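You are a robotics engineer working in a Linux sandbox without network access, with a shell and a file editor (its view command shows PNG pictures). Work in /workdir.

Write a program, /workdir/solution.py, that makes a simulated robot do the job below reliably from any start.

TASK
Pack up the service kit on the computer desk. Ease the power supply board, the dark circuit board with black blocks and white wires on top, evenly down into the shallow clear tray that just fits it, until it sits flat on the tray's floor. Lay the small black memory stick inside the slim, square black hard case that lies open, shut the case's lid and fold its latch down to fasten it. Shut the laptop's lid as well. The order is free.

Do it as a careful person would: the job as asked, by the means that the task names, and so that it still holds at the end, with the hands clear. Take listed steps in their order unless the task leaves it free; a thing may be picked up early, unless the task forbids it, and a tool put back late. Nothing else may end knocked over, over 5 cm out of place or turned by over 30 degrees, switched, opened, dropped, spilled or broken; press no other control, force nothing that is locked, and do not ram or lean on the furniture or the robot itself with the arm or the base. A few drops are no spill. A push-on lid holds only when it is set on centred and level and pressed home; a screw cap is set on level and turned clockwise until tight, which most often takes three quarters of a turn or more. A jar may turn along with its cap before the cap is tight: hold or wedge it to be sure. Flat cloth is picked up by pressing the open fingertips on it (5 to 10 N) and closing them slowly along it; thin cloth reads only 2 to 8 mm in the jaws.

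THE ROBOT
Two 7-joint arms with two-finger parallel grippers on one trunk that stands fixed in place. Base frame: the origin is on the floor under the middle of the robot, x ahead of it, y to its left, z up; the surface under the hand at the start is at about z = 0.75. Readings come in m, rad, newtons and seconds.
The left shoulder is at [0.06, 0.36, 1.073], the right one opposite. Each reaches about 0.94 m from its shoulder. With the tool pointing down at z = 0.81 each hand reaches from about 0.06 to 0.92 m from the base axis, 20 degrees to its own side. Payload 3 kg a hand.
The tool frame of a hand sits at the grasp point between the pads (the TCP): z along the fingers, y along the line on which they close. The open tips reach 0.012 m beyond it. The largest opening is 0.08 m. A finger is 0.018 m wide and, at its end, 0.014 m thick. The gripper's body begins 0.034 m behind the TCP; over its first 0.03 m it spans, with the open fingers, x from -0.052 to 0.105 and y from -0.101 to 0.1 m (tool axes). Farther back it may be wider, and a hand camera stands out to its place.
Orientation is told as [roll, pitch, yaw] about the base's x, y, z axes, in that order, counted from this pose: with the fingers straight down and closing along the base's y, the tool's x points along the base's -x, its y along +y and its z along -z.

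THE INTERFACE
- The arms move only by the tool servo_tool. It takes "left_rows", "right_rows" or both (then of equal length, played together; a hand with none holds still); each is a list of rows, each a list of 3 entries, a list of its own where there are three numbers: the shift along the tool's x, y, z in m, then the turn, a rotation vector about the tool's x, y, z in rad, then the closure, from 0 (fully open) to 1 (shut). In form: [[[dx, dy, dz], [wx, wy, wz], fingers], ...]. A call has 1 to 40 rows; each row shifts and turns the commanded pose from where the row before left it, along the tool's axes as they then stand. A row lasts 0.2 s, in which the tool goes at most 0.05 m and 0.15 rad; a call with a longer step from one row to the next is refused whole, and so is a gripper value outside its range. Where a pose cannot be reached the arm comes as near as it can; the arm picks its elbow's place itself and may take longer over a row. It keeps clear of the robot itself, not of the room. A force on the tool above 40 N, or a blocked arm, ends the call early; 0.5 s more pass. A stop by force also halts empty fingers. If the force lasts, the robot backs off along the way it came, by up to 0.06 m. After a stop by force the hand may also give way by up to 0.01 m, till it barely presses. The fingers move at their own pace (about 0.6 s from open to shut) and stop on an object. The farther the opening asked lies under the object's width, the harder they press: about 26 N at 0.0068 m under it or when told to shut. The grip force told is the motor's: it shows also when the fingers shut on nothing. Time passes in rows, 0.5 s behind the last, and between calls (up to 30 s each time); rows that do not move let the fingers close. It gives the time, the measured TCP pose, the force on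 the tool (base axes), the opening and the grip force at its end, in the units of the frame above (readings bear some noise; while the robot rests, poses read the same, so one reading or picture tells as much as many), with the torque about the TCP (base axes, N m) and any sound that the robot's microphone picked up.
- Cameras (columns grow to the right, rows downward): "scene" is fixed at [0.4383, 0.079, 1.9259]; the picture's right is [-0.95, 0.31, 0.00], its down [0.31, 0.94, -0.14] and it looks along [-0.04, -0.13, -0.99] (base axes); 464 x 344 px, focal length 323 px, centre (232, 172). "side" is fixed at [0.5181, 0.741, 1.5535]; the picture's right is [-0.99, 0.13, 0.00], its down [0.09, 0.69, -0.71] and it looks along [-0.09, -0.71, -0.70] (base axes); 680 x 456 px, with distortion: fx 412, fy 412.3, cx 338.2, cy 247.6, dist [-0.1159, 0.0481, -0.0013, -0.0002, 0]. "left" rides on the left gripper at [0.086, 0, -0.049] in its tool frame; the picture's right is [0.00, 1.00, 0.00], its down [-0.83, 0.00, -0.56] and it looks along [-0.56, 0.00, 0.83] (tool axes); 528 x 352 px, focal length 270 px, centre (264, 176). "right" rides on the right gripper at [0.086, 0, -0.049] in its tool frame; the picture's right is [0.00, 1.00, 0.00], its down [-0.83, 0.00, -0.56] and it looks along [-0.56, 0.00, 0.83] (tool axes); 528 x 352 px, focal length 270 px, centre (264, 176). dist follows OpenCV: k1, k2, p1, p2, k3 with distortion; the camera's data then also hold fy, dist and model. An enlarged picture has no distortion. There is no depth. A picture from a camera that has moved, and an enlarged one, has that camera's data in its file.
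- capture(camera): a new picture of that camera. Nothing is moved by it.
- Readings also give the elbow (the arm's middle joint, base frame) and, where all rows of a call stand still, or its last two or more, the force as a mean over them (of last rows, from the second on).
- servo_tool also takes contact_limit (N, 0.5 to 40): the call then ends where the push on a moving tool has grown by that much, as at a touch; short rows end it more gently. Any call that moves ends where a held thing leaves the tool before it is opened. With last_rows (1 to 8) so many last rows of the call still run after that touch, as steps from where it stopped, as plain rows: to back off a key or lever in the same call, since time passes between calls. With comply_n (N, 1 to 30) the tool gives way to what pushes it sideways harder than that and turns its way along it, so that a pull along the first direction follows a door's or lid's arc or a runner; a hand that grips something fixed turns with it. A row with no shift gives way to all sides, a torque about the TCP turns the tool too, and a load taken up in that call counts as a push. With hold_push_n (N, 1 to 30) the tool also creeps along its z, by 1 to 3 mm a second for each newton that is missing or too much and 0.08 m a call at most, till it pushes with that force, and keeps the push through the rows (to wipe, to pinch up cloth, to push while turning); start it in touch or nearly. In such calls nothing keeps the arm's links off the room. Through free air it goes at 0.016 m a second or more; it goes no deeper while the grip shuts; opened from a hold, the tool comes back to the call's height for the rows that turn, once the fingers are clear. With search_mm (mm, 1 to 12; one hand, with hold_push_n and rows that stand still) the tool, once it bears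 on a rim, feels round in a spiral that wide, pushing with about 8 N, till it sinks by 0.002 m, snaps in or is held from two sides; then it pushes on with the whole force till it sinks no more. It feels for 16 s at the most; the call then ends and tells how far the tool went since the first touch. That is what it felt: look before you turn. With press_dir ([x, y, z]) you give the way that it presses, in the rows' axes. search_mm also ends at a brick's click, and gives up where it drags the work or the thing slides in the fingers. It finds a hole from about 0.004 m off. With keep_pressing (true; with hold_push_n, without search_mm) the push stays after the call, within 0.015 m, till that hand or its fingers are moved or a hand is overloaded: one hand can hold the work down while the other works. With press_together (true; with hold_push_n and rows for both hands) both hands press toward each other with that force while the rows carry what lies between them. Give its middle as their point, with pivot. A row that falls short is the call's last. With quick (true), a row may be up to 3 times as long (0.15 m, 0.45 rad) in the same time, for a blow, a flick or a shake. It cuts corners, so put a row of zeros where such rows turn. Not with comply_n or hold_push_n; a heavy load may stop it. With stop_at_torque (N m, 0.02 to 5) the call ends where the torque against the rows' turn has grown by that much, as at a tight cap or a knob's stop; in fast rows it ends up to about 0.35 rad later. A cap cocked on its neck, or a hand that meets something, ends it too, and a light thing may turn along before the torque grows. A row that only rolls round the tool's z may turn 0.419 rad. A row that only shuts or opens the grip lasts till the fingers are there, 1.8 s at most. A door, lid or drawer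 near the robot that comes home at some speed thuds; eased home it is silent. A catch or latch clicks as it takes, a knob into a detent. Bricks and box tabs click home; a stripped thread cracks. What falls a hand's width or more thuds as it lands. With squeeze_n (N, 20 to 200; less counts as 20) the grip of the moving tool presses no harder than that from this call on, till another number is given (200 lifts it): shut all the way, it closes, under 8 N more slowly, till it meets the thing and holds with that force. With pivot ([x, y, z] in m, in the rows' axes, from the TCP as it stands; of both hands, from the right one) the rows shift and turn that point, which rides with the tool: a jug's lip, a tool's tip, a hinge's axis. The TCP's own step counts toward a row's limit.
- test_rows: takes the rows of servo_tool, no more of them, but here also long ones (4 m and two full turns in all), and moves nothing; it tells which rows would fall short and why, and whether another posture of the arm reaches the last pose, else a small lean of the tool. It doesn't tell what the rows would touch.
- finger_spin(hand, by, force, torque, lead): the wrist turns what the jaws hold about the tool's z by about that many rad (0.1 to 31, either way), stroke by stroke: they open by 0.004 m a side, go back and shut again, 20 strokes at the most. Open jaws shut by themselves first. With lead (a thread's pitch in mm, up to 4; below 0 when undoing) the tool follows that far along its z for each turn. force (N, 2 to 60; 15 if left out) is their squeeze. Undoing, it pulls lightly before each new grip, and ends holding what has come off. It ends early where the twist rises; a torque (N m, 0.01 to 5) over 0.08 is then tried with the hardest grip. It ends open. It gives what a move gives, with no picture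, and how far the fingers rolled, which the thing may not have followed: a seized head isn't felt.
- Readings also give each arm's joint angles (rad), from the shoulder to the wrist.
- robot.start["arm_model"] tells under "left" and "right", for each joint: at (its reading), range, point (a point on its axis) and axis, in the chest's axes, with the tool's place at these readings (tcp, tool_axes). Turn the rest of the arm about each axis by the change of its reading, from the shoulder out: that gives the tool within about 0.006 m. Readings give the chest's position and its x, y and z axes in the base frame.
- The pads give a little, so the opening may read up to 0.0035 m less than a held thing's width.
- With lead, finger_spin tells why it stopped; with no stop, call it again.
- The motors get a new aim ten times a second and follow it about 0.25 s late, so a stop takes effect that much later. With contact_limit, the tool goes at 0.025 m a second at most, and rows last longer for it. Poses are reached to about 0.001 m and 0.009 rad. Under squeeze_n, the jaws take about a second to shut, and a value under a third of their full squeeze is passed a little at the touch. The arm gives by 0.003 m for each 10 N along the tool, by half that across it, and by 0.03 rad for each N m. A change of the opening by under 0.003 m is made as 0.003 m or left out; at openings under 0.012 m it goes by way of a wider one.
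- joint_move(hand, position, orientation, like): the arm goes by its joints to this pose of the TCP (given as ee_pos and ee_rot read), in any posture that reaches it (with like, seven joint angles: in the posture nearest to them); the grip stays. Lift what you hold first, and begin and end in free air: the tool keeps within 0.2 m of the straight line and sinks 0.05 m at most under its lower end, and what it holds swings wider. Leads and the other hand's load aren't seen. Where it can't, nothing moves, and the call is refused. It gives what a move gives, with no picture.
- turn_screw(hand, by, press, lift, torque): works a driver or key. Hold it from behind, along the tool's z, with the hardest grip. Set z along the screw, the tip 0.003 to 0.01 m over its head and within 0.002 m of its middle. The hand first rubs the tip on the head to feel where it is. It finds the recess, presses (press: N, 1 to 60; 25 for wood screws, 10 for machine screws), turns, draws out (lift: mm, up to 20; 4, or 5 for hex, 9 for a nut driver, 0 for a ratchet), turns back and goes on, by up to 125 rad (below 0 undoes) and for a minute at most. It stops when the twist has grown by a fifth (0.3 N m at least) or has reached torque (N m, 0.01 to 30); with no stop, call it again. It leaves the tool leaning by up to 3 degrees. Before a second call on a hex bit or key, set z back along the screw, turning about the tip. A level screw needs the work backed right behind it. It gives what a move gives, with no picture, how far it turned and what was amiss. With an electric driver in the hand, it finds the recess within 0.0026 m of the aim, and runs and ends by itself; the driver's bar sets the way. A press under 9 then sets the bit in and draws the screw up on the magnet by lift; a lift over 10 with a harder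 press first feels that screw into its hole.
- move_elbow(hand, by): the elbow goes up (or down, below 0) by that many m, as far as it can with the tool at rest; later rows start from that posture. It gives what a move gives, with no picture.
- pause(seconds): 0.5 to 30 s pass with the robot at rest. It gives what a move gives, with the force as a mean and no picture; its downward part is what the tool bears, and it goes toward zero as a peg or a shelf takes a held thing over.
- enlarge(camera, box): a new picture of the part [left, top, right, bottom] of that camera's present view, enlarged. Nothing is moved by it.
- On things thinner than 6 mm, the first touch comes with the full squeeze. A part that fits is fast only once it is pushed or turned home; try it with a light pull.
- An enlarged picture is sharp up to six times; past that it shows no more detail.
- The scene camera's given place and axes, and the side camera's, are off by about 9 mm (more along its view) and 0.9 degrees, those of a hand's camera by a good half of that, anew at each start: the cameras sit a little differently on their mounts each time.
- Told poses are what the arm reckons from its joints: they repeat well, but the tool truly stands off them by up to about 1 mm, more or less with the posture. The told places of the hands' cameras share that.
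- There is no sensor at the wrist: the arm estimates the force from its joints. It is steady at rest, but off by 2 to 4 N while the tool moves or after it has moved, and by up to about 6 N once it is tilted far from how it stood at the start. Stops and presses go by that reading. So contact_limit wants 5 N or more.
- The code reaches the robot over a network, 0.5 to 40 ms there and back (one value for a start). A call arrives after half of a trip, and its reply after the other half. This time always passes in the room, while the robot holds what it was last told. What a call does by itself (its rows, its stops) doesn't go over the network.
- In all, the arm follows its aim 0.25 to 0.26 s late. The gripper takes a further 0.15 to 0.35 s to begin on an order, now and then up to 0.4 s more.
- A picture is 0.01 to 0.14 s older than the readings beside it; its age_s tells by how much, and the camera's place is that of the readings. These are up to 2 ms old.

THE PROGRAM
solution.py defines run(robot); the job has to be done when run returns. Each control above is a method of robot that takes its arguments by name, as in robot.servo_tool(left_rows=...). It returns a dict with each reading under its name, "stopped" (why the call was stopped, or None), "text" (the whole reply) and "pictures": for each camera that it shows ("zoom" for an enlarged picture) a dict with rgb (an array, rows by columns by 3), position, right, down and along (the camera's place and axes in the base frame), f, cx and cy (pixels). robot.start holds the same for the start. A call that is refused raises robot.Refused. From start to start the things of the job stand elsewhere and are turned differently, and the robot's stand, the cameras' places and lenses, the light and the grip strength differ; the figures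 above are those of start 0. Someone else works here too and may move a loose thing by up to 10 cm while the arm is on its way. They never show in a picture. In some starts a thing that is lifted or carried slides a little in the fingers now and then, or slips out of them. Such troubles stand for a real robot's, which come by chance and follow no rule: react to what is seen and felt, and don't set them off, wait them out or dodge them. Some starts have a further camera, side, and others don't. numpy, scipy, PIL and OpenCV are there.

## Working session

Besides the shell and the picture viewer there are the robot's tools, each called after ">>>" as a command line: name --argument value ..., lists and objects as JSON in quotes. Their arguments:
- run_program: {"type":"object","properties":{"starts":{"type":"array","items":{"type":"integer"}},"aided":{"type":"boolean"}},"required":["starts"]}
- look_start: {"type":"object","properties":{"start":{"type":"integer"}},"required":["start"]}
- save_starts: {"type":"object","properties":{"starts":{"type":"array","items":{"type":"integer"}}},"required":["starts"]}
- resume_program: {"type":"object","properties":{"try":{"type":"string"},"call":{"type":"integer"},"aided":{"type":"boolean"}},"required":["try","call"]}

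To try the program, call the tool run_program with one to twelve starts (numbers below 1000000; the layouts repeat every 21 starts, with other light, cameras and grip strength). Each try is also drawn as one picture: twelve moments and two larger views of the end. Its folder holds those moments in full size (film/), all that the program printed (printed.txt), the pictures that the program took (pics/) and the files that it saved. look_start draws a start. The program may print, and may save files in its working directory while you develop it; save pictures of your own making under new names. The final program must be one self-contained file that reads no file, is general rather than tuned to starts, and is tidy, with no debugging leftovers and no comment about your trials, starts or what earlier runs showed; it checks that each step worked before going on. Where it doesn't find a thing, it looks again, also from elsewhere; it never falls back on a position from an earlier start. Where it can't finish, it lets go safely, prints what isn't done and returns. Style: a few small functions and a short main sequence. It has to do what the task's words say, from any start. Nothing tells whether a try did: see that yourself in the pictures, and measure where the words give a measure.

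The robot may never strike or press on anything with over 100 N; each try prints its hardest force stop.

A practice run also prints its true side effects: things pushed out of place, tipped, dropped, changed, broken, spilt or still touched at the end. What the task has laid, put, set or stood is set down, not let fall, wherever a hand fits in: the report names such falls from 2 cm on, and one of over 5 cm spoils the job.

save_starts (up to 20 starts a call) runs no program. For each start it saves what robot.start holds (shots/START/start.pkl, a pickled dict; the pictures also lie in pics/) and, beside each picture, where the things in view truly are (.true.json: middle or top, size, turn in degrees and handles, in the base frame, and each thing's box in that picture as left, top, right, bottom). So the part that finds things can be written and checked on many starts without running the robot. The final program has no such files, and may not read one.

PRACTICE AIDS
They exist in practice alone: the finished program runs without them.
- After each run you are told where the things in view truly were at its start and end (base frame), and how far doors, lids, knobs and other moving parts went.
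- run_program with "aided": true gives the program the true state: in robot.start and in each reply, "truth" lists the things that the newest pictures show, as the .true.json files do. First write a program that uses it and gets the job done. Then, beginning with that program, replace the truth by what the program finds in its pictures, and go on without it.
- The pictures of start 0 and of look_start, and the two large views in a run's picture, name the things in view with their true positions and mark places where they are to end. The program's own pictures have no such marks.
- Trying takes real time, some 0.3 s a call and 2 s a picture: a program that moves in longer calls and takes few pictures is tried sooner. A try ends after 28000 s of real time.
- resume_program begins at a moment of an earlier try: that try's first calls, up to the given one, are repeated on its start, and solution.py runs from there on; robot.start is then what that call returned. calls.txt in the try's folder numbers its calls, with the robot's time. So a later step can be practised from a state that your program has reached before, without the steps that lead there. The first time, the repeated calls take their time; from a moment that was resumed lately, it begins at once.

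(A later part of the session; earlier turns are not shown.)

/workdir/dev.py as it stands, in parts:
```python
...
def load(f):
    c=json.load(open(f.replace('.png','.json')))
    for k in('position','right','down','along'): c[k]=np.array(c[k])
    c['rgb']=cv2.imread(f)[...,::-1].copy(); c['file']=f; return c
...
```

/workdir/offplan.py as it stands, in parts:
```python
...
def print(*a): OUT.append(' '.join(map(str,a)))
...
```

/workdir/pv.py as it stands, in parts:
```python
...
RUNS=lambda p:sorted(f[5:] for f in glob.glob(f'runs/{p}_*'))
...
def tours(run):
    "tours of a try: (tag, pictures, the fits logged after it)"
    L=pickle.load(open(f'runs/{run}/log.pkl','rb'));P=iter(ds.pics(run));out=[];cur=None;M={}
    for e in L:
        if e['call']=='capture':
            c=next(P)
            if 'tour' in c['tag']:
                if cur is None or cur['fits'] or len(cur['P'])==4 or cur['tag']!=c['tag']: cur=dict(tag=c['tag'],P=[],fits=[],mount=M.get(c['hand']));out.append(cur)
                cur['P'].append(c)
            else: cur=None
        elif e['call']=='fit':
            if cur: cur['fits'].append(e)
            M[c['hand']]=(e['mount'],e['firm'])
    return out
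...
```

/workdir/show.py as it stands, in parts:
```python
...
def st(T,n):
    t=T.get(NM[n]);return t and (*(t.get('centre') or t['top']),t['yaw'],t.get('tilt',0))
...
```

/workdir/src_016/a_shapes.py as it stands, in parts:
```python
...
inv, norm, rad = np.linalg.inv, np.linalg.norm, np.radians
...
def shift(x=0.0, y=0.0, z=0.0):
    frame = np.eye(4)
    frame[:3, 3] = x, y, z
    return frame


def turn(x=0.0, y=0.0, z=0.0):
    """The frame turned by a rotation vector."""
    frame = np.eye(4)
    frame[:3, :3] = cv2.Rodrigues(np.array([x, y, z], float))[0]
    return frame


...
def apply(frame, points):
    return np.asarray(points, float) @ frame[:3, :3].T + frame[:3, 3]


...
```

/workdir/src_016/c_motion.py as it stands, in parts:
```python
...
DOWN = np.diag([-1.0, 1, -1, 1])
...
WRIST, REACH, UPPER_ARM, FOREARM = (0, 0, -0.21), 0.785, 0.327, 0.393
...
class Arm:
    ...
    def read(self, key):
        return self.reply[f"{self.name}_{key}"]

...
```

```bash
cd /workdir && python3 rep.py 017; python3 show.py 017_start211 seat_board | cut -c1-260 | head -90
```

```text
0 OK elbow 214 seat 1,-2 l4/86 s0/92 c1/89 b2/95 t1/81 cs2/93 conf 0.77 1.7
4 OK elbow 149 seat 0,-1 l7/81 s2/95 c1/90 b1/93 t1/75 cs2/96 conf 0.92 0.9
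    slide 148 stick travel [ 0.  0. -2.  4.]
    slide 160 stick put [-0.  0. -1. -3.]
    slide 287 board pick [-0.  1. -2.  3.]
5 OK elbow 218 seat 0,0 l3/85 s2/93 c2/92 b1/95 t2/78 cs1/94 conf 0.85 1.9
    slide 217 stick travel [-0.  0. -1.  3.]
    slide 224 stick put [ 1.  0.  0. -3.]
6 OK elbow 184 seat 0,-2 l4/86 s2/92 c1/95 b1/92 t2/89 cs2/91 conf 0.90 1.3
17 OK elbow 148 seat -2,1 l7/86 s2/90 c4/94 b3/84 t3/79 cs2/91 conf 0.74 3.0
19 OK elbow 190 seat 1,1 l1/86 s2/94 c1/92 b2/95 t1/80 cs1/95 conf 0.53 1.3
39 OK elbow 171 seat -1,0 l13/86 s1/94 c1/96 b1/94 t1/85 cs1/93 conf 0.77 1.8
211 OK elbow 109 seat -1,-1 l5/86 s2/92 c2/86 b5/81 t3/53 cs4/74 conf 0.15 5.8 36 N
    slide 2491 board travel [ 1. -1. -1. -5.]
    slide 2492 board travel [ 0. -0.  0. -4.]
    slide 2493 board travel [ 1. -1. -1. -3.]
224 OK elbow 157 seat -3,-0 l6/83 s1/92 c2/95 b3/88 t2/87 cs1/95 conf 0.88 1.0
230 OK elbow 156 seat -1,-2 l4/84 s1/93 c2/86 b3/94 t2/84 cs2/85 conf 0.81 1.0
253 355.1 tour/travel/move r [0.5181 -0.1919 0.9136] y1.90 F[-0.3 -0.8 -0.1] w0.0   
254 357.0 tour/travel/move r [0.6191 -0.2243 0.9349] y2.65 F[-1.6 0.6 0.1] w0.0   
255 358.4 tour/travel/move r [0.6769 -0.2416 0.9451] y3.10 F[-1.6 0.0 0.9] w0.0   
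256 359.4 d/find/tour/look pause 
257  d/find/tour/look capture 
259 361.5 tour/travel/move r [0.6745 -0.2994 0.9459] y2.25 F[-0.5 0.7 -0.2] w0.0   
260 363.1 tour/travel/move r [0.6736 -0.3402 0.9458] y1.63 F[-0.1 -0.3 0.0] w0.0   
261 364.2 ravel/tuck_elbow joint_move 
262 365.3 d/find/tour/look pause 
263  d/find/tour/look capture 
265 367.4 tour/travel/move r [0.6713 -0.2828 0.9461] y0.78 F[-1.4 -0.6 -1.1] w0.0   
266 369.0 tour/travel/move r [0.6693 -0.2419 0.9458] y0.16 F[-0.5 0.2 -0.4] w0.0   
267 370.1 d/find/tour/look pause 
268  d/find/tour/look capture 
270 372.2 tour/travel/move r [0.6707 -0.2965 0.9466] y-0.69 F[-0.1 -0.4 0.7] w0.0   
271 373.7 tour/travel/move r [0.6721 -0.3325 0.9453] y-1.30 F[-0.1 -0.4 -0.2] w0.0   
272 374.9 ravel/tuck_elbow joint_move 
273 375.9 d/find/tour/look pause 
274  d/find/tour/look capture 
   fit locate tray [ 0.6737 -0.2885  0.75  ] 77.6 [[112, 185], [119, 185]]
276 379.3 tour/travel/move r [0.4755 -0.3654 0.9451] y-1.53 F[0.6 -0.5 -1.7] w0.0   
277 380.2 tour/travel/move r [0.4198 -0.3748 0.9471] y-1.60 F[0.0 -0.3 -0.2] w0.0   
278 381.2 d/find/tour/look pause 
279  d/find/tour/look capture 
281 383.4 tour/travel/move r [0.3791 -0.4088 0.9363] y-0.97 F[-0.2 -0.6 -0.7] w0.0   
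282 385.2 tour/travel/move r [0.3504 -0.4329 0.9289] y-0.53 F[-1.3 -1.0 1.2] w0.0   
283 387.3 ravel/tuck_elbow joint_move 
284 388.3 d/find/tour/look pause 
285  d/find/tour/look capture 
287 390.4 tour/travel/move r [0.3765 -0.4127 0.9359] y0.20 F[-0.7 -0.1 -0.2] w0.0   
288 392.1 ravel/tuck_elbow joint_move 
289 394.0 tour/travel/move r [0.4032 -0.3934 0.9421] y0.91 F[-0.5 0.0 1.0] w0.0   
290 395.4 tour/travel/move r [0.4185 -0.3824 0.9462] y1.34 F[0.0 -0.8 0.2] w0.0   
291 396.4 d/find/tour/look pause 
292  d/find/tour/look capture 
294 398.5 tour/travel/move r [0.4213 -0.4548 0.9461] y2.17 F[0.2 1.3 0.6] w0.0   
295 399.9 ravel/tuck_elbow joint_move 
296 400.9 tour/travel/move r [0.4223 -0.4761 0.9464] y2.42 F[-0.6 0.4 0.2] w0.0   
297 401.9 d/find/tour/look pause 
298  d/find/tour/look capture 
   fit locate board [ 0.42   -0.4268  0.75  ] -161.6 [[94, 144], [97, 144]]
300 410.1 oach/travel/move r [0.5185 -0.4028 0.9157] y1.58 F[-0.5 -1.0 0.3] w0.0   
301 412.2 oach/travel/move r [0.6136 -0.3304 0.8831] y0.78 F[-1.0 0.1 -0.5] w0.0   
302 413.5 oach/travel/move r [0.6683 -0.2886 0.8665] y0.30 F[-2.2 -0.6 0.7] w0.0   
303 414.6 de/approach/grip r [0.6681 -0.2887 0.8665] y0.31 F[-2.3 -0.7 0.4] w0.0   
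304 415.9 _room/slide/move r [0.6696 -0.2882 0.7864] y0.31 F[-1.2 -1.8 1.1] w0.0   
305 417.3 room/slide/touch r [0.6687 -0.2885 0.7721] y0.31 F[-1.7 0.3 1.2] w0.0   
306 419.6 room/slide/touch r [0.6678 -0.2892 0.7661] y0.30 F[-0.1 -0.5 0.7] w0.0  the force on the tool c  
307 422.1 /make_room/slide r [0.6387 -0.2886 0.7659] y0.30 F[1.1 0.0 5.9] w0.0   {'tray': (0.645 -0.29 -102.0)}
308 423.4 _room/slide/rise r [0.6373 -0.2884 0.8628] y0.30 F[-1.1 0.5 0.1] w0.0   
310 425.5 tour/travel/move r [0.654 -0.2643 0.9017] y-0.44 F[-1.8 -0.1 -0.5] w0.0   
311 427.5 tour/travel/move r [0.6701 -0.2403 0.9404] y-1.19 F[0.6 -1.2 -1.4] w0.0   
312 428.4 tour/travel/move r [0.6729 -0.237 0.9462] y-1.30 F[-0.3 -0.7 -0.3] w0.0   
313 429.4 e/find/tour/look pause 
314  e/find/tour/look capture 
316 431.6 tour/travel/move r [0.6709 -0.2958 0.9461] y-0.44 F[-0.6 0.4 0.8] w0.0   
317 433.2 tour/travel/move r [0.6699 -0.337 0.9465] y0.17 F[-2.0 0.3 -0.3] w0.0   
318 434.2 e/find/tour/look pause 
319  e/find/tour/look capture 
321 436.4 tour/travel/move r [0.6726 -0.283 0.9453] y1.03 F[-0.5 -1.1 0.6] w0.0   
322 437.9 tour/travel/move r [0.6746 -0.2445 0.9465] y1.63 F[0.0 0.2 1.7] w0.0   
323 439.0 ravel/tuck_elbow joint_move 
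324 440.0 e/find/tour/look pause 
325  e/find/tour/look capture 
327 442.2 tour/travel/move r [0.6764 -0.2985 0.9469] y2.49 F[-1.2 0.8 -0.7] w0.0   
328 443.7 tour/travel/move r [0.6773 -0.336 0.9453] y3.10 F[0.0 0.2 0.6] w0.0   
329 445.0 ravel/tuck_elbow joint_move 
330 446.1 e/find/tour/look pause 
331  e/find/tour/look capture 
   fit locate tray [ 0.6445 -0.2883  0.75  ] 77.8 [[125, 164], [126, 178]]
334 449.5 oach/travel/move r [0.6048 -0.3613 0.927] y2.27 F[0.7 0.0 1.1] w0.0   
335 451.5 oach/travel/move r [0.5324 -0.3878 0.9105] y1.48 F[-0.4 -0.5 -0.8] w0.0   
336 452.7 ravel/tuck_elbow joint_move 
337 454.7 oach/travel/move r [0.4596 -0.4128 0.8921] y0.66 F[0.5 0.5 -0.9] w0.0   
338 455.8 ravel/tuck_elbow joint_move 
339 457.0 oach/travel/move r [0.4284 -0.4246 0.8843] y0.32 F[0.3 0.7 -0.8] w0.0   
340 458.0 ach/confirm/look pause 
341  ach/confirm/look capture 
   fit confirm board [ 0.4198 -0.4267  0.75  ] -161.4 [[7, 35], [7, 35]]
342 460.0 ck/approach/grip r [0.4286 -0.4245 0.8845] y0.32 F[0.3 0.6 -0.6] w0.0799   
343 461.2 _board/pick/move r [0.4281 -0.4234 0.8239] y0.32 F[-0.6 0.3 1.0] w0.0799   
344 462.2 ick/confirm/look pause 
345  ick/confirm/look capture 
   fit confirm board [ 0.4198 -0.4271  0.75  ] -161.5 [[8, 35], [8, 35]]
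346 465.7 /seat_board/pick r [0.4286 -0.4232 0.7849] y0.32 F[-1.6 -0.6 -0.6] w0.0799   
347 467.0 _board/pick/grip r [0.4286 -0.4233 0.7851] y0.33 F[-1.9 -0.3 0.2] w0.0696   {'board': (0.42 -0.426 0.774 -161.0 0)}
348 468.0 _board/pick/look pause 
349  _board/pick/look capture 
350 469.0 _board/pick/rise r [0.4284 -0.4233 0.7991] y0.33 F[-0.8 -0.2 -2.7] w0.0696   {'board': (0.419 -0.426 0.788 -161.0 0)}
351 470.1 /check_hold/look pause {'board': (0.419 -0.427 0.774 -161.0 0)}Traceback (most recent call last):
  File "/workdir/show.py", line 23, in <module>
    print(k,o.get('t',''),s[-16:],x.replace(', ',' '),str(ch or '').replace(', ',' '))
    ~~~~~^^^^^^^^^^^^^^^^^^^^^^^^^^^^^^^^^^^^^^^^^^^^^^^^^^^^^^^^^^^^^^^^^^^^^^^^^^^^^
BrokenPipeError: [Errno 32] Broken pipe
```

View /workdir/runs/017_start211/film.png

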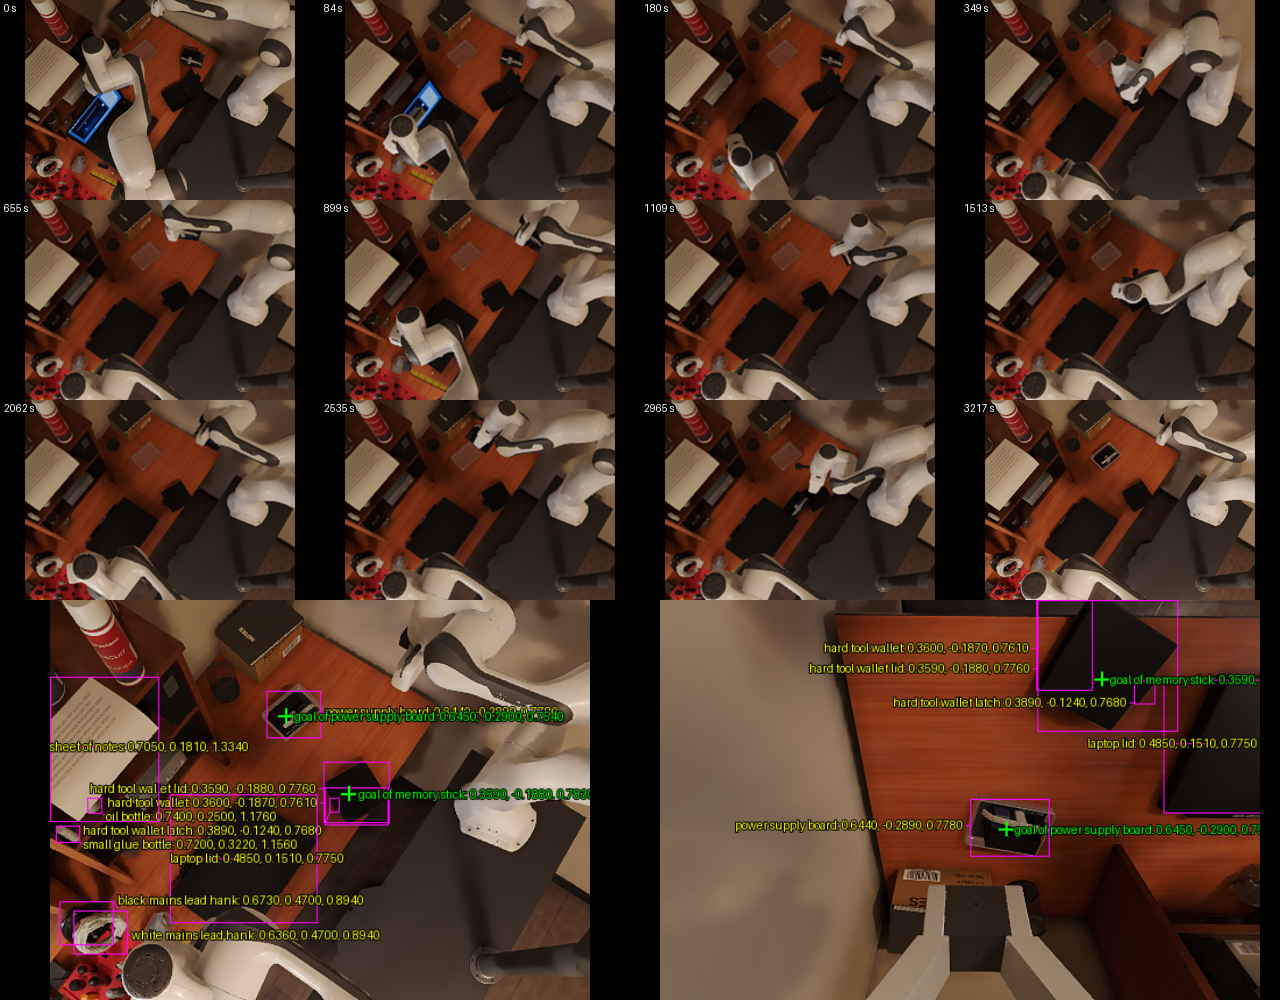

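```bash
cd /workdir && python3 show.py 017_start211 seat_board > /tmp/s.txt; awk '$1>=350 && $1<=372 || /slid/' /tmp/s.txt | cut -c1-230; echo ...; grep -n "w0.0[1-9]" /tmp/s.txt | tail -60 | cut -c1-220
```

```text
304 415.9 _room/slide/move r [0.6696 -0.2882 0.7864] y0.31 F[-1.2 -1.8 1.1] w0.0   
305 417.3 room/slide/touch r [0.6687 -0.2885 0.7721] y0.31 F[-1.7 0.3 1.2] w0.0   
306 419.6 room/slide/touch r [0.6678 -0.2892 0.7661] y0.30 F[-0.1 -0.5 0.7] w0.0  the force on the tool c  
307 422.1 /make_room/slide r [0.6387 -0.2886 0.7659] y0.30 F[1.1 0.0 5.9] w0.0   {'tray': (0.645 -0.29 -102.0)}
308 423.4 _room/slide/rise r [0.6373 -0.2884 0.8628] y0.30 F[-1.1 0.5 0.1] w0.0   
350 469.0 _board/pick/rise r [0.4284 -0.4233 0.7991] y0.33 F[-0.8 -0.2 -2.7] w0.0696   {'board': (0.419 -0.426 0.788 -161.0 0)}
351 470.1 /check_hold/look pause {'board': (0.419 -0.427 0.774 -161.0 0)}
352  /check_hold/look capture 
   >> seat_board: the board slid in the fingers
358 477.6 tour/travel/move r [0.5295 -0.3357 0.9195] y-0.42 F[-0.1 0.1 -3.0] w0.0055   {'board': (0.513 -0.343 0.897 154.0 9)}
359 479.6 tour/travel/move r [0.6281 -0.2499 0.9422] y-1.18 F[-0.9 -1.7 -2.6] w0.0055   {'board': (0.608 -0.241 0.924 111.0 19)}
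360 480.5 tour/travel/move r [0.643 -0.2362 0.9465] y-1.29 F[-2.0 -0.3 -1.1] w0.0055   {'board': (0.623 -0.224 0.929 105.0 20)}
361 481.6 d/find/tour/look pause {'board': (0.623 -0.225 0.929 105.0 20)}
362  d/find/tour/look capture 
364 483.7 tour/travel/move r [0.6417 -0.2958 0.9461] y-0.44 F[-1.6 -0.8 -0.4] w0.0055   {'board': (0.621 -0.304 0.928 154.0 15)}
365 485.2 tour/travel/move r [0.6408 -0.3357 0.9464] y0.17 F[-0.6 -0.8 -2.6] w0.0055   {'board': (0.627 -0.354 0.929 -171.0 20)}
366 486.3 d/find/tour/look pause {'board': (0.627 -0.355 0.929 -171.0 20)}
367  d/find/tour/look capture 
369 488.4 tour/travel/move r [0.6431 -0.282 0.9462] y1.03 F[-0.4 0.2 -1.3] w0.0055   {'board': (0.65 -0.303 0.928 -122.0 16)}
370 489.5 ravel/tuck_elbow joint_move {'board': (0.65 -0.303 0.927 -122.0 15)}
371 491.1 tour/travel/move r [0.6443 -0.2446 0.946] y1.64 F[-1.4 0.6 -1.8] w0.0055   {'board': (0.662 -0.26 0.929 -87.0 20)}
372 492.2 d/find/tour/look pause {'board': (0.662 -0.26 0.928 -87.0 20)}
...
1222:2002 2514.6 park/travel/move l [0.3503 0.3787 1.1709] y0.01 F[-0.9 1.0 -0.3] w0.0238   {'board': (0.349 -0.397 1.148 180.0 2)}
1280:2072 2593.7 tour/travel/move l [0.3936 0.3142 1.1402] y0.62 F[-1.9 3.3 0.2] w0.0238   {'board': (0.349 -0.397 1.148 180.0 2)}
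1282:2074 2596.7 tour/travel/move l [0.4261 0.2672 1.1208] y1.10 F[0.3 3.9 0.4] w0.0238   
1285:2078 2600.0 tour/travel/move l [0.4126 0.2104 1.1205] y0.23 F[1.0 2.2 -0.3] w0.0238   
1286:2079 2601.5 tour/travel/move l [0.4045 0.1708 1.1201] y-0.37 F[-0.9 2.8 -0.6] w0.0238   
1290:2084 2605.8 tour/travel/move l [0.4376 0.2778 1.1203] y-1.23 F[-0.4 2.1 -1.2] w0.0238   
1291:2085 2607.4 tour/travel/move l [0.4598 0.3549 1.1206] y-1.84 F[-1.5 1.3 1.0] w0.0238   
1295:2090 2611.8 tour/travel/move l [0.4794 0.2327 1.1202] y-2.70 F[-2.2 4.0 -0.7] w0.0238   
1296:2091 2613.4 tour/travel/move l [0.495 0.1445 1.1214] y2.98 F[-0.9 2.6 0.3] w0.0238   
1300:2094 2617.9 park/travel/move l [0.4569 0.206 1.1333] y-2.43 F[-0.4 3.0 -0.1] w0.0238   
1301:2095 2619.9 park/travel/move l [0.4196 0.2668 1.1475] y-1.58 F[-0.5 1.5 0.9] w0.0238   
1302:2096 2621.8 park/travel/move l [0.3828 0.3276 1.1596] y-0.74 F[0.9 2.9 0.8] w0.0238   
1303:2097 2623.6 park/travel/move l [0.3508 0.3803 1.1695] y0.00 F[-1.1 2.2 -0.5] w0.0238   
1348:2151 2692.0 tour/travel/move l [0.3941 0.3141 1.141] y0.63 F[-1.6 2.5 -2.1] w0.0238   {'board': (0.349 -0.396 1.149 179.0 2)}
1350:2153 2694.9 tour/travel/move l [0.4259 0.2679 1.1206] y1.10 F[-0.8 0.8 -0.2] w0.0238   
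1353:2157 2698.1 tour/travel/move l [0.4139 0.2106 1.1206] y0.24 F[-0.1 2.1 -2.5] w0.0238   
1354:2158 2699.6 tour/travel/move l [0.4032 0.1703 1.1211] y-0.37 F[-1.5 3.1 -2.2] w0.0238   
1358:2163 2703.9 tour/travel/move l [0.4371 0.2779 1.1211] y-1.23 F[-0.2 1.4 -0.7] w0.0238   {'board': (0.349 -0.397 1.148 179.0 2)}
1359:2164 2705.5 tour/travel/move l [0.4595 0.3539 1.1203] y-1.84 F[-0.2 2.0 -0.9] w0.0238   {'board': (0.349 -0.396 1.149 179.0 2)}
1363:2169 2710.0 tour/travel/move l [0.4788 0.2324 1.1203] y-2.70 F[-1.0 2.4 1.2] w0.0238   
1364:2170 2711.5 tour/travel/move l [0.4947 0.1449 1.1212] y2.98 F[0.0 3.0 0.2] w0.0238   
1367:2173 2719.6 park/travel/move l [0.4576 0.206 1.1333] y-2.43 F[-0.5 0.5 -1.8] w0.0238   {'board': (0.349 -0.396 1.148 179.0 2)}
1368:2174 2721.5 park/travel/move l [0.4197 0.2675 1.1469] y-1.59 F[-1.0 1.4 -1.8] w0.0238   {'board': (0.349 -0.396 1.149 179.0 2)}
1369:2175 2723.5 park/travel/move l [0.3821 0.3271 1.1583] y-0.74 F[-0.3 0.1 -0.8] w0.0238   {'board': (0.349 -0.397 1.149 179.0 2)}
1370:2176 2725.2 park/travel/move l [0.3498 0.3807 1.1709] y-0.00 F[-2.6 1.6 0.5] w0.0238   {'board': (0.349 -0.396 1.149 179.0 2)}
1394:2205 2763.7 tour/travel/move l [0.4004 0.3165 1.0955] y0.63 F[-1.7 4.0 -0.7] w0.0238   {'board': (0.35 -0.396 1.147 180.0 2)}
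1396:2207 2766.6 tour/travel/move l [0.4353 0.2712 1.0429] y1.10 F[0.0 1.9 -2.0] w0.0238   
1399:2211 2769.8 tour/travel/move l [0.4275 0.216 1.0432] y0.24 F[0.7 3.6 -1.6] w0.0238   
1401:2213 2772.4 tour/travel/move l [0.4219 0.1773 1.0434] y-0.38 F[-2.2 4.7 -0.1] w0.0238   {'board': (0.35 -0.396 1.147 180.0 2)}
1404:2217 2775.6 tour/travel/move l [0.4405 0.2618 1.0426] y-1.23 F[-0.8 2.1 -0.9] w0.0238   
1405:2218 2777.2 tour/travel/move l [0.4555 0.3227 1.0431] y-1.84 F[-1.3 3.9 -1.0] w0.0238   
1408:2222 2780.3 tour/travel/move l [0.4665 0.2297 1.0434] y-2.70 F[-2.1 5.1 -1.6] w0.0238   
1410:2224 2783.0 tour/travel/move l [0.4748 0.1625 1.0429] y2.97 F[-1.3 4.3 -0.7] w0.0238   {'board': (0.35 -0.396 1.147 180.0 2)}
1413:2227 2790.0 park/travel/move l [0.443 0.2181 1.0755] y-2.43 F[-0.6 0.6 -2.2] w0.0238   
1414:2228 2791.9 park/travel/move l [0.4096 0.2759 1.1091] y-1.60 F[-1.2 0.9 -1.1] w0.0238   
1415:2229 2793.9 park/travel/move l [0.3772 0.3319 1.1417] y-0.74 F[-2.0 1.1 -0.8] w0.0238   
1416:2230 2795.6 park/travel/move l [0.351 0.3793 1.1698] y0.01 F[-0.2 2.1 -0.4] w0.0238   
1508:2479 3110.7 ck/approach/grip r [0.4497 -0.0437 0.8977] y1.50 F[0.3 -0.7 1.6] w0.0799  hardest press of base trunk or arm so far:36 N stops so far:5 the hardest at 44 N 
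1509:2480 3111.8 _board/pick/move r [0.44 -0.058 0.8395] y1.50 F[-0.5 -0.8 2.5] w0.0799  hardest press of base trunk or arm so far:36 N stops so far:5 the hardest at 44 N 
1513:2483 3116.3 /seat_board/pick r [0.4325 -0.0674 0.801] y1.50 F[-0.6 0.4 2.4] w0.0799  hardest press of base trunk or arm so far:36 N stops so far:5 the hardest at 44 N 
1514:2484 3117.9 _board/pick/grip r [0.4333 -0.0671 0.8007] y1.50 F[-1.4 0.0 2.0] w0.0698  hardest press of base trunk or arm so far:36 N stops so far:5 the hardest at 44 N {'board': (0.431 -0.079 0.793 -95.0 15) 'let la
1517:2487 3119.9 _board/pick/rise r [0.4333 -0.067 0.8161] y1.50 F[-0.5 -0.5 0.2] w0.0698  hardest press of base trunk or arm so far:36 N stops so far:5 the hardest at 44 N {'board': (0.431 -0.079 0.808 -95.0 15) 'let la
1520:2491 3123.2 oach/travel/move r [0.4962 -0.129 0.8182] y1.45 F[-2.5 -0.2 -0.5] w0.0698  hardest press of base trunk or arm so far:36 N stops so far:5 the hardest at 44 N {'board': (0.494 -0.14 0.809 -97.0 10)}
1521:2492 3125.2 oach/travel/move r [0.5573 -0.1905 0.8192] y1.41 F[-1.9 0.5 1.4] w0.0698  hardest press of base trunk or arm so far:36 N stops so far:5 the hardest at 44 N {'board': (0.555 -0.201 0.81 -100.0 6)}
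1522:2493 3127.1 oach/travel/move r [0.6188 -0.2525 0.8224] y1.38 F[0.5 -0.3 -0.3] w0.0698  hardest press of base trunk or arm so far:36 N stops so far:5 the hardest at 44 N {'board': (0.617 -0.262 0.812 -102.0 3)}
1523:2494 3128.2 oach/travel/move r [0.6464 -0.2798 0.823] y1.35 F[-0.6 -1.4 0.5] w0.0698  hardest press of base trunk or arm so far:36 N stops so far:5 the hardest at 44 N {'board': (0.644 -0.289 0.812 -103.0 3)}
1526:2497 3130.4 t_board/put/move r [0.6466 -0.2797 0.8161] y1.36 F[-0.9 -0.3 0.4] w0.0698  hardest press of base trunk or arm so far:36 N stops so far:5 the hardest at 44 N {'board': (0.645 -0.289 0.805 -103.0 3)}
1527:2498 3132.2 _board/put/touch r [0.6468 -0.2795 0.7937] y1.36 F[-0.6 -0.2 1.5] w0.0698  hardest press of base trunk or arm so far:36 N stops so far:5 the hardest at 44 N {'board': (0.645 -0.289 0.783 -103.0 3)}
1528:2499 3134.1 _board/put/touch r [0.647 -0.2795 0.7909] y1.36 F[-1.1 0.3 2.1] w0.0698  the force on the tool c hardest press of base trunk or arm so far:36 N stops so far:5 the hardest at 44 N {'board': (0.645 -0.289 
1529:2500 3135.7 /put/let_go/grip r [0.647 -0.2795 0.7909] y1.36 F[-1.4 0.2 2.5] w0.0768  hardest press of base trunk or arm so far:36 N stops so far:5 the hardest at 44 N {'board': (0.644 -0.289 0.778 -102.0 0)}
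1530:2501 3137.0 /put/let_go/rise r [0.646 -0.2794 0.8902] y1.36 F[-0.2 -1.8 2.2] w0.0768  hardest press of base trunk or arm so far:36 N stops so far:5 the hardest at 44 N 
1531:2503 3139.1 tour/travel/move r [0.6475 -0.2623 0.9163] y2.17 F[-0.7 -0.1 0.6] w0.0768  hardest press of base trunk or arm so far:36 N stops so far:5 the hardest at 44 N 
1532:2504 3141.0 tour/travel/move r [0.6492 -0.243 0.9425] y2.98 F[-0.8 -1.3 0.6] w0.0768  hardest press of base trunk or arm so far:36 N stops so far:5 the hardest at 44 N 
1533:2505 3141.8 tour/travel/move r [0.6473 -0.2407 0.9463] y3.11 F[-0.8 -1.5 1.1] w0.0768  hardest press of base trunk or arm so far:36 N stops so far:5 the hardest at 44 N 
1536:2509 3144.9 tour/travel/move r [0.6459 -0.2993 0.9461] y2.25 F[-0.1 -1.1 0.5] w0.0768  hardest press of base trunk or arm so far:36 N stops so far:5 the hardest at 44 N 
1537:2510 3146.5 tour/travel/move r [0.6444 -0.3381 0.9466] y1.64 F[-0.7 -1.1 1.9] w0.0768  hardest press of base trunk or arm so far:36 N stops so far:5 the hardest at 44 N 
1540:2514 3149.6 tour/travel/move r [0.6422 -0.2817 0.9461] y0.78 F[-1.3 -0.9 2.4] w0.0768  hardest press of base trunk or arm so far:36 N stops so far:5 the hardest at 44 N 
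1541:2515 3151.2 tour/travel/move r [0.6409 -0.2418 0.946] y0.18 F[-0.2 -1.8 1.1] w0.0768  hardest press of base trunk or arm so far:36 N stops so far:5 the hardest at 44 N 
1544:2519 3154.3 tour/travel/move r [0.6418 -0.2948 0.9457] y-0.68 F[0.4 -0.8 1.1] w0.0768  hardest press of base trunk or arm so far:36 N stops so far:5 the hardest at 44 N 
1546:2521 3157.1 tour/travel/move r [0.6434 -0.3331 0.9458] y-1.30 F[-0.4 -1.1 0.6] w0.0768  hardest press of base trunk or arm so far:36 N stops so far:5 the hardest at 44 N 
```

```bash
cd /workdir && cat > q.py <<'E'
import pickle,sys
from show import st
L=[e for e in pickle.load(open(f'runs/{sys.argv[1]}/log.pkl','rb')) if 'o' in e]
h=sys.argv[4] if len(sys.argv)>4 else 'right';n=sys.argv[5] if len(sys.argv)>5 else 'board'
for k in range(int(sys.argv[2]),int(sys.argv[3])+1):
    e=L[k];o=e['o']
    print(k,e['call'],'/'.join(e['stack'][-3:]),o.get('t'),o.get(h+'_ee_pos'),o.get(h+'_ft_force'),o.get(h+'_width'),o.get(h+'_finger_force'),(o.get('stopped') or '')[-70:],o.get('heard') or '',st(e['T'],n))
E
python3 q.py 017_start211 347 358; grep -n "fasten\|^ *>>" /tmp/s.txt | head -20; python3 show.py 017_start211 fasten | grep -v "tour/\|tuck" | tail -30 | cut -c1-250
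```

```text
347 servo_tool seat_board/pick/grip 467.0 [0.4286, -0.4233, 0.7851] [-1.9, -0.3, 0.2] 0.0696 42.7   (0.42, -0.426, 0.774, -161.0, 0)
348 pause seat_board/pick/look 468.0 [0.4286, -0.4233, 0.785] [-1.9, -0.3, 0.2] 0.0696 43.0   (0.42, -0.426, 0.774, -161.0, 0)
349 capture seat_board/pick/look None None None None None   (0.42, -0.426, 0.774, -161.0, 0)
350 servo_tool pick/rise/servo 469.0 [0.4284, -0.4233, 0.7991] [-0.8, -0.2, -2.7] 0.0696 43.1   (0.419, -0.426, 0.788, -161.0, 0)
351 pause seat_board/check_hold/look 470.1 [0.4283, -0.4239, 0.8005] [-1.3, 0.6, 0.5] 0.0703 43.2   (0.419, -0.427, 0.774, -161.0, 0)
352 capture seat_board/check_hold/look None None None None None   (0.419, -0.427, 0.774, -161.0, 0)
353 servo_tool recover/rise/servo 471.1 [0.4288, -0.4232, 0.8103] [-0.9, -0.1, -1.7] 0.0386 0.1 e held thing left the tool; the commanded pose is now the measured one  (0.425, -0.441, 0.774, -163.0, 0)
354 servo_tool recover/touch/servo 472.8 [0.4287, -0.4232, 0.796] [-0.2, -1.5, 0.8] 0.0 33.1 ommanded pose now lies on the row's line, as far along as the tool got  (0.425, -0.441, 0.774, -163.0, 0)
355 servo_tool recover/let_go/grip 474.1 [0.4288, -0.4231, 0.7961] [0.7, -0.9, -0.4] 0.0055 0.0   (0.425, -0.441, 0.774, -163.0, 0)
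356 servo_tool let_go/rise/servo 475.5 [0.4286, -0.4227, 0.8955] [-1.9, -0.9, -2.8] 0.0055 0.1   (0.425, -0.441, 0.873, -163.0, 0)
357 test_rows choose/choose/reaches None None None None None   (0.424, -0.441, 0.874, -163.0, 0)
358 servo_tool travel/move/servo 477.6 [0.5295, -0.3357, 0.9195] [-0.1, 0.1, -3.0] 0.0055 0.1   (0.513, -0.343, 0.897, 154.0, 9)
92:   >> seat_board: the board slid in the fingers
279:   >> seat_board: found no board
469:   >> seat_board: found no board
659:   >> seat_board: found no board
660:   >> fasten_latch: the case is no longer where it was
661:   >> fasten_latch: the case is no longer where it was
662:   >> fasten_latch: the case is no longer where it was
663:   >> fasten_latch: the case is no longer where it was
857:   >> seat_board: found no board
1048:   >> seat_board: found no board
1241:   >> seat_board: found no board
1435:   >> seat_board: found no board
1436:   >> l passed its limit at 44 N (the readings are from after the stop); the commanded pose is now the measured one)
1437:   >>  (right hand): the arm was blocked (forearm on something outside); the commanded pose is now the measured one)
1438:   >> id not arrive (stopped in row 7 (right hand): the arm was blocked; the commanded pose is now the measured one)
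1439:   >>  (right hand): the arm was blocked (forearm on something outside); the commanded pose is now the measured one)
2335 2932.8 ch/approach/grip r [0.3988 -0.1046 0.87] y1.13 F[-0.1 -1.6 1.8] w0.0   {'board': (0.424 -0.08 0.794 -93.0 16) 'let latch': 78.9}
2336 2934.4 asten_latch/move r [0.405 -0.0972 0.8309] y1.13 F[-1.0 0.3 7.3] w0.0  the force on the tool p stops so far:1 the hardest at 44 N {'case': (0.362 -0.183 0.761 155.0 0) 'board': (0.429 -0.076 0.793 -95.0 17) 'stick': (0.362 -0.186 0.758 155
   >> l passed its limit at 44 N (the readings are from after the stop); the commanded pose is now the measured one)
   fit locate case [ 0.361  -0.1868  0.75  ] -25.2 [[159, 64], [191, 89]]
2361 2967.3 oach/travel/move r [0.3775 -0.2293 0.9177] y2.73 F[1.0 -0.1 3.0] w0.0  stops so far:1 the hardest at 44 N 
2362 2969.2 oach/travel/move r [0.3498 -0.2466 0.8933] y1.92 F[-0.2 -1.9 1.9] w0.0  stops so far:1 the hardest at 44 N 
2364 2972.4 oach/travel/move r [0.3363 -0.2572 0.879] y1.49 F[0.0 -1.2 3.3] w0.0  the arm was blocked (fo the right forearm leant on something up to 26 N: stops so far:2 the hardest at 44 N 
   >>  (right hand): the arm was blocked (forearm on something outside); the commanded pose is now the measured one)
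   >> id not arrive (stopped in row 7 (right hand): the arm was blocked; the commanded pose is now the measured one)
   fit locate case [ 0.3605 -0.1868  0.75  ] -24.9 [[155, 65], [192, 89]]
2390 3004.6 oach/travel/move r [0.345 -0.2443 0.9163] y-0.09 F[1.2 -0.6 1.9] w0.0  stops so far:3 the hardest at 44 N 
2391 3006.8 oach/travel/move r [0.332 -0.2568 0.887] y0.69 F[0.0 0.1 3.0] w0.0  stops so far:3 the hardest at 44 N 
2393 3010.2 oach/travel/move r [0.3248 -0.2654 0.8699] y1.14 F[-1.2 -0.1 2.4] w0.0  stops so far:3 the hardest at 44 N 
2395 3014.4 ach/confirm/look pause 
2396  ach/confirm/look capture 
   fit confirm case [ 0.3608 -0.1866  0.75  ] -25.4 [[49, 15], [53, 22]]
2397 3015.7 ch/approach/grip r [0.3426 -0.2613 0.9109] y1.14 F[1.5 -0.3 2.5] w0.0  stops so far:4 the hardest at 44 N 
2398 3016.5 asten_latch/move r [0.3419 -0.2611 0.9102] y1.14 F[-0.5 -1.1 1.7] w0.0  the arm was blocked (fo the right forearm leant on something up to 37 N: hardest press of base trunk or arm so far:36 N stops so far:5 the hardest at 44 N 
   >>  (right hand): the arm was blocked (forearm on something outside); the commanded pose is now the measured one)
   fit locate case [ 0.3629 -0.1823  0.75  ] -205.0 [[209, 91], [229, 91]]
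2548 3196.9 oach/travel/move r [0.3996 -0.18 0.9177] y2.72 F[-1.0 -1.7 1.2] w0.0768  hardest press of base trunk or arm so far:36 N stops so far:5 the hardest at 44 N 
2550 3200.1 oach/travel/move r [0.3995 -0.1426 0.8934] y1.92 F[-0.4 -1.2 1.6] w0.0768  hardest press of base trunk or arm so far:36 N stops so far:5 the hardest at 44 N 
2551 3202.0 oach/travel/move r [0.3995 -0.1041 0.8704] y1.13 F[0.5 -0.3 1.3] w0.0768  hardest press of base trunk or arm so far:36 N stops so far:5 the hardest at 44 N 
2553 3204.1 ach/confirm/look pause 
2554  ach/confirm/look capture 
   fit confirm case [ 0.3624 -0.1815  0.75  ] 154.7 [[23, 24], [26, 24]]
2555 3205.9 ch/approach/grip r [0.3995 -0.1044 0.8704] y1.14 F[0.4 -0.3 1.3] w0.0  hardest press of base trunk or arm so far:36 N stops so far:5 the hardest at 44 N 
2556 3207.1 asten_latch/move r [0.3989 -0.1041 0.8005] y1.13 F[0.0 -1.4 3.1] w0.0  hardest press of base trunk or arm so far:36 N stops so far:5 the hardest at 44 N 
2557 3211.6 asten_latch/move r [0.3987 -0.1043 0.7665] y1.13 F[-1.1 -1.6 2.2] w0.0  heard:click hardest press of base trunk or arm so far:36 N stops so far:5 the hardest at 44 N {'case': (0.36 -0.187 0.761 155.0 0) 'stick': (0.36 -0.189 0.758 155.0 0
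2558 3212.9 asten_latch/rise r [0.3997 -0.1037 0.8662] y1.13 F[-0.1 -0.1 0.6] w0.0  hardest press of base trunk or arm so far:36 N stops so far:5 the hardest at 44 N 
```

```bash
cd /workdir && python3 - <<'E'
import pickle
L=[e for e in pickle.load(open('runs/017_start211/log.pkl','rb')) if 'o' in e]
for k in list(range(2352,2368))+list(range(2386,2400)):
    e=L[k];o=e['o']
    if 'right_elbow' in o: print(k,e['call'],e['stack'][-2:],o['right_ee_pos'],round(o['right_ee_rot'][2],2),o['right_elbow'],o['right_joint angles'],(o.get('stopped') or '')[:60])
E
python3 show.py 017_start211 fasten | grep "fit" | cut -c1-150
```

```text
2352 pause ['tour', 'look'] [0.3658, -0.1365, 0.9456] 2.05 [0.055, -0.3489, 1.3988] [0.602, -0.248, 0.145, 2.695, -0.417, 0.831, -1.0] 
2355 servo_tool ['move', 'servo'] [0.3871, -0.1796, 0.9428] 2.91 [0.0472, -0.3918, 1.3979] [0.709, -0.344, -0.19, 2.826, -0.407, 0.602, -2.051] 
2356 servo_tool ['move', 'servo'] [0.4033, -0.2113, 0.9412] -2.76 [0.052, -0.4261, 1.3932] [0.822, -0.394, -0.489, 2.871, -0.372, 0.499, -2.859] 
2357 joint_move ['travel', 'tuck_elbow'] [0.4034, -0.2113, 0.9411] -2.76 [0.027, -0.369, 1.3978] [0.375, -0.36, 0.04, 2.882, 0.024, 0.469, -3.129] 
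2358 pause ['tour', 'look'] [0.4034, -0.2112, 0.9412] -2.76 [0.027, -0.369, 1.3978] [0.375, -0.36, 0.04, 2.882, 0.023, 0.469, -3.128] 
2361 servo_tool ['move', 'servo'] [0.3775, -0.2293, 0.9177] 2.73 [0.018, -0.3561, 1.3971] [0.253, -0.375, 0.173, 2.955, 0.133, 0.461, -2.433] 
2362 servo_tool ['move', 'servo'] [0.3498, -0.2466, 0.8933] 1.92 [0.0098, -0.3381, 1.3948] [0.119, -0.387, 0.344, 3.028, 0.295, 0.443, -1.744] 
2363 joint_move ['travel', 'tuck_elbow'] [0.3499, -0.2466, 0.8935] 1.92 [0.0322, -0.395, 1.3959] [0.522, -0.38, -0.202, 3.032, -0.173, 0.435, -1.436] 
2364 servo_tool ['move', 'servo'] [0.3363, -0.2572, 0.879] 1.49 [0.056, -0.455, 1.385] [0.906, -0.431, -0.745, 3.033, -0.649, 0.497, -0.702] stopped in row 6 (right hand): the arm was blocked (forearm 
2366 servo_tool ['move', 'servo'] [0.3464, -0.214, 0.9038] 2.07 [0.059, -0.4603, 1.3839] [1.009, -0.466, -0.693, 2.993, -0.771, 0.513, -1.047] stopped in row 7 (right hand): the arm was blocked; the comm
2386 servo_tool ['move', 'servo'] [0.3586, -0.2313, 0.9456] -0.89 [0.017, -0.3809, 1.3959] [0.339, -0.401, -0.07, 2.833, 0.387, 0.885, 0.894] 
2387 pause ['tour', 'look'] [0.3585, -0.2311, 0.9456] -0.89 [0.017, -0.3809, 1.3959] [0.34, -0.4, -0.07, 2.831, 0.386, 0.887, 0.892] 
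2390 servo_tool ['move', 'servo'] [0.345, -0.2443, 0.9163] -0.09 [0.017, -0.3909, 1.3949] [0.426, -0.414, -0.127, 2.941, 0.23, 0.707, 0.23] 
2391 servo_tool ['move', 'servo'] [0.332, -0.2568, 0.887] 0.69 [0.0399, -0.4389, 1.389] [0.766, -0.433, -0.555, 3.032, -0.318, 0.548, -0.154] 
2392 joint_move ['travel', 'tuck_elbow'] [0.3317, -0.2569, 0.8868] 0.69 [0.0099, -0.3478, 1.396] [0.166, -0.394, 0.241, 3.033, 0.302, 0.545, -0.564] 
2393 servo_tool ['move', 'servo'] [0.3248, -0.2654, 0.8699] 1.14 [-0.0269, -0.2418, 1.3649] [-0.422, -0.539, 1.054, 3.03, 0.911, 0.606, -1.391] 
2394 joint_move ['travel', 'tuck_elbow'] [0.3427, -0.2616, 0.9106] 1.14 [0.013, -0.455, 1.382] [0.716, -0.529, -0.518, 3.032, -0.445, 0.595, -0.51] stopped (right hand): the arm was blocked (forearm on someth
2395 pause ['confirm', 'look'] [0.3426, -0.2613, 0.9109] 1.14 [0.013, -0.455, 1.382] [0.714, -0.531, -0.515, 3.032, -0.442, 0.595, -0.511] 
2397 servo_tool ['approach', 'grip'] [0.3426, -0.2613, 0.9109] 1.14 [0.013, -0.455, 1.382] [0.714, -0.529, -0.515, 3.032, -0.442, 0.595, -0.511] 
2398 servo_tool ['move', 'servo'] [0.3419, -0.2611, 0.9102] 1.14 [0.0139, -0.4569, 1.3819] [0.728, -0.531, -0.534, 3.03, -0.461, 0.599, -0.497] stopped in row 1 (right hand): the arm was blocked (forearm 
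   fit locate case [ 0.3621 -0.1813  0.75  ] 154.6 [[100, 40], [101, 42]]
   fit confirm case [ 0.3617 -0.1856  0.75  ] 155.5 [[12, 7], [24, 24]]
   fit locate case [ 0.3621 -0.1815  0.75  ] 154.5 [[101, 40], [101, 42]]
   fit confirm case [ 0.3617 -0.1839  0.75  ] 154.2 [[13, 10], [24, 24]]
   fit locate case [ 0.3619 -0.1815  0.75  ] 154.6 [[100, 40], [101, 42]]
   fit confirm case [ 0.3626 -0.1872  0.75  ] 158.0 [[10, 10], [23, 24]]
   fit locate case [ 0.362  -0.1816  0.75  ] 154.5 [[100, 39], [101, 42]]
   fit confirm case [ 0.3623 -0.1848  0.75  ] 155.7 [[12, 9], [24, 24]]
   fit locate case [ 0.3621 -0.1817  0.75  ] 154.5 [[101, 38], [101, 42]]
   fit confirm case [ 0.3652 -0.1777  0.75  ] 154.7 [[16, 15], [28, 24]]
   fit locate case [ 0.361  -0.1868  0.75  ] -25.2 [[159, 64], [191, 89]]
   fit locate case [ 0.3605 -0.1868  0.75  ] -24.9 [[155, 65], [192, 89]]
   fit confirm case [ 0.3608 -0.1866  0.75  ] -25.4 [[49, 15], [53, 22]]
   fit locate case [ 0.3629 -0.1823  0.75  ] -205.0 [[209, 91], [229, 91]]
   fit confirm case [ 0.3624 -0.1815  0.75  ] 154.7 [[23, 24], [26, 24]]
```

```bash
cd /workdir && cat > t17.py <<'E'
exec(open('pv.py').read())
from show import st
rows=[];moves=[]
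for run in RUNS('014')+RUNS('016')+RUNS('017')+RUNS('011'):
    try: L=[e for e in pickle.load(open(f'runs/{run}/log.pkl','rb')) if 'o' in e]
    except Exception as x: continue
    prev={}
    for k,e in enumerate(L):
        o=e['o']
        for n in('board','stick','tray','case'):
            t=st(e['T'],n)
            if t and n in prev and norm(np.subtract(t[:2],prev[n][:2]))>.02 and abs(t[2]-prev[n][2])<.002 and t[2]<.776 and 'slide' not in e['stack']: moves.append((run,n,prev[n][:2],t[:2],t[3]-prev[n][3],e['stack'][-3:]))
            if t: prev[n]=t
        for h,s in(('left',1),('right',-1)):
            if h+'_elbow' in o and o[h+'_joint angles'][3]>2.85:
                P=shift(*o[h+'_ee_pos'])@turn(*Rotation.from_euler('xyz',o[h+'_ee_rot']).as_rotvec())@DOWN
                rows.append((run,k,h,o[h+'_joint angles'][3],norm(apply(P,WRIST)-[.06,.36*s,1.073]),o[h+'_joint angles'][2],'/'.join(e['stack'][1:4])))
a=np.array([r[3:6] for r in rows])
for lo in np.arange(.26,.40,.01):
    m=(a[:,1]>=lo)&(a[:,1]<lo+.01)
    if m.any(): print('%.2f n%d q4 %.2f..%.2f |q3| max %.2f'%(lo,m.sum(),a[m,0].min(),a[m,0].max(),abs(a[m,2]).max()))
import collections
print(collections.Counter((r[0],r[2],r[6]) for r in rows if r[3]>3.0))
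for m in moves: print(*m)
E
python3 t17.py
```

```text
0.26 n2 q4 3.03..3.03 |q3| max 0.85
0.28 n14 q4 3.01..3.03 |q3| max 1.05
0.29 n64 q4 2.99..3.04 |q3| max 0.77
0.30 n25 q4 2.97..3.03 |q3| max 0.48
0.31 n26 q4 2.94..3.00 |q3| max 0.30
0.32 n116 q4 2.90..2.97 |q3| max 0.63
0.33 n118 q4 2.86..2.94 |q3| max 0.52
0.34 n148 q4 2.86..2.91 |q3| max 0.46
0.35 n108 q4 2.85..2.88 |q3| max 0.49
Counter({('017_start211', 'right', 'seat_board/find/tour'): 27, ('014_start34', 'left', 'stow_stick/find/tour'): 8, ('017_start211', 'right', 'fasten_latch/approach/travel'): 7, ('016_start226', 'right', 'shut_case/approach/travel'): 6, ('016_start223', 'left', 'stow_stick/find/tour'): 5, ('014_start8', 'left', 'stow_stick/pick/approach'): 4, ('016_start225', 'right', 'stow_stick/find/tour'): 4, ('014_start8', 'left', 'stow_stick/find/tour'): 3, ('016_start211', 'right', 'seat_board/find/tour'): 3, ('016_start220', 'right', 'seat_board/find/tour'): 3, ('014_start34', 'left', 'stow_stick/make_room/choose'): 2, ('014_start4', 'right', 'shut_case/approach/travel'): 2, ('014_start52', 'right', 'seat_board/find/tour'): 2, ('016_start210', 'right', 'shut_case/approach/travel'): 2, ('017_start0', 'right', 'shut_case/approach/travel'): 2, ('017_start6', 'right', 'seat_board/find/tour'): 2, ('014_start8', 'left', 'stow_stick/approach/travel'): 1, ('014_start8', 'left', 'stow_stick/make_room/choose'): 1, ('016_start210', 'right', 'shut_case/approach/confirm'): 1, ('016_start210', 'right', 'shut_case/approach/grip'): 1, ('016_start223', 'left', 'stow_stick/make_room/choose'): 1, ('016_start226', 'right', 'shut_case/approach/confirm'): 1, ('016_start226', 'right', 'shut_case/approach/grip'): 1, ('017_start0', 'right', 'shut_case/approach/confirm'): 1, ('017_start0', 'right', 'shut_case/approach/grip'):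 1, ('017_start211', 'right', 'fasten_latch/approach/confirm'): 1, ('017_start211', 'right', 'fasten_latch/approach/grip'): 1, ('017_start211', 'right', 'fasten_latch/move/servo'): 1})
014_start34 stick (0.382, 0.303) (0.381, 0.276) 2.0 ['pick', 'move', 'servo']
014_start34 stick (0.381, 0.276) (0.378, 0.233) 2.0 ['pick', 'confirm', 'look']
014_start5 stick (0.519, 0.103) (0.538, 0.08) 8.0 ['pick', 'move', 'servo']
014_start5 board (0.623, -0.578) (0.624, -0.55) -1.0 ['seat_board', 'make_room', 'servo']
016_start211 tray (0.674, -0.29) (0.647, -0.29) -1.0 ['seat_board', 'make_room', 'servo']
016_start213 board (0.653, -0.424) (0.654, -0.366) -2.0 ['pick', 'move', 'servo']
016_start213 board (0.654, -0.366) (0.655, -0.336) 0.0 ['pick', 'confirm', 'look']
017_start224 board (0.546, -0.479) (0.529, -0.421) 1.0 ['pick', 'move', 'servo']
017_start39 board (0.514, -0.439) (0.504, -0.385) 0.0 ['pick', 'move', 'servo']
017_start4 stick (0.435, 0.422) (0.389, 0.391) -4.0 ['travel', 'move', 'servo']
017_start5 stick (0.519, 0.103) (0.526, 0.156) -7.0 ['pick', 'move', 'servo']
017_start5 stick (0.526, 0.156) (0.529, 0.185) -5.0 ['pick', 'confirm', 'look']
011_start26 board (0.622, -0.578) (0.623, -0.548) 1.0 ['seat_board', 'make_room', 'servo']
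011_start34 stick (0.382, 0.303) (0.378, 0.273) 0.0 ['pick', 'move', 'servo']
011_start38 board (0.551, -0.348) (0.536, -0.26) 0.0 ['pick', 'move', 'servo']
```

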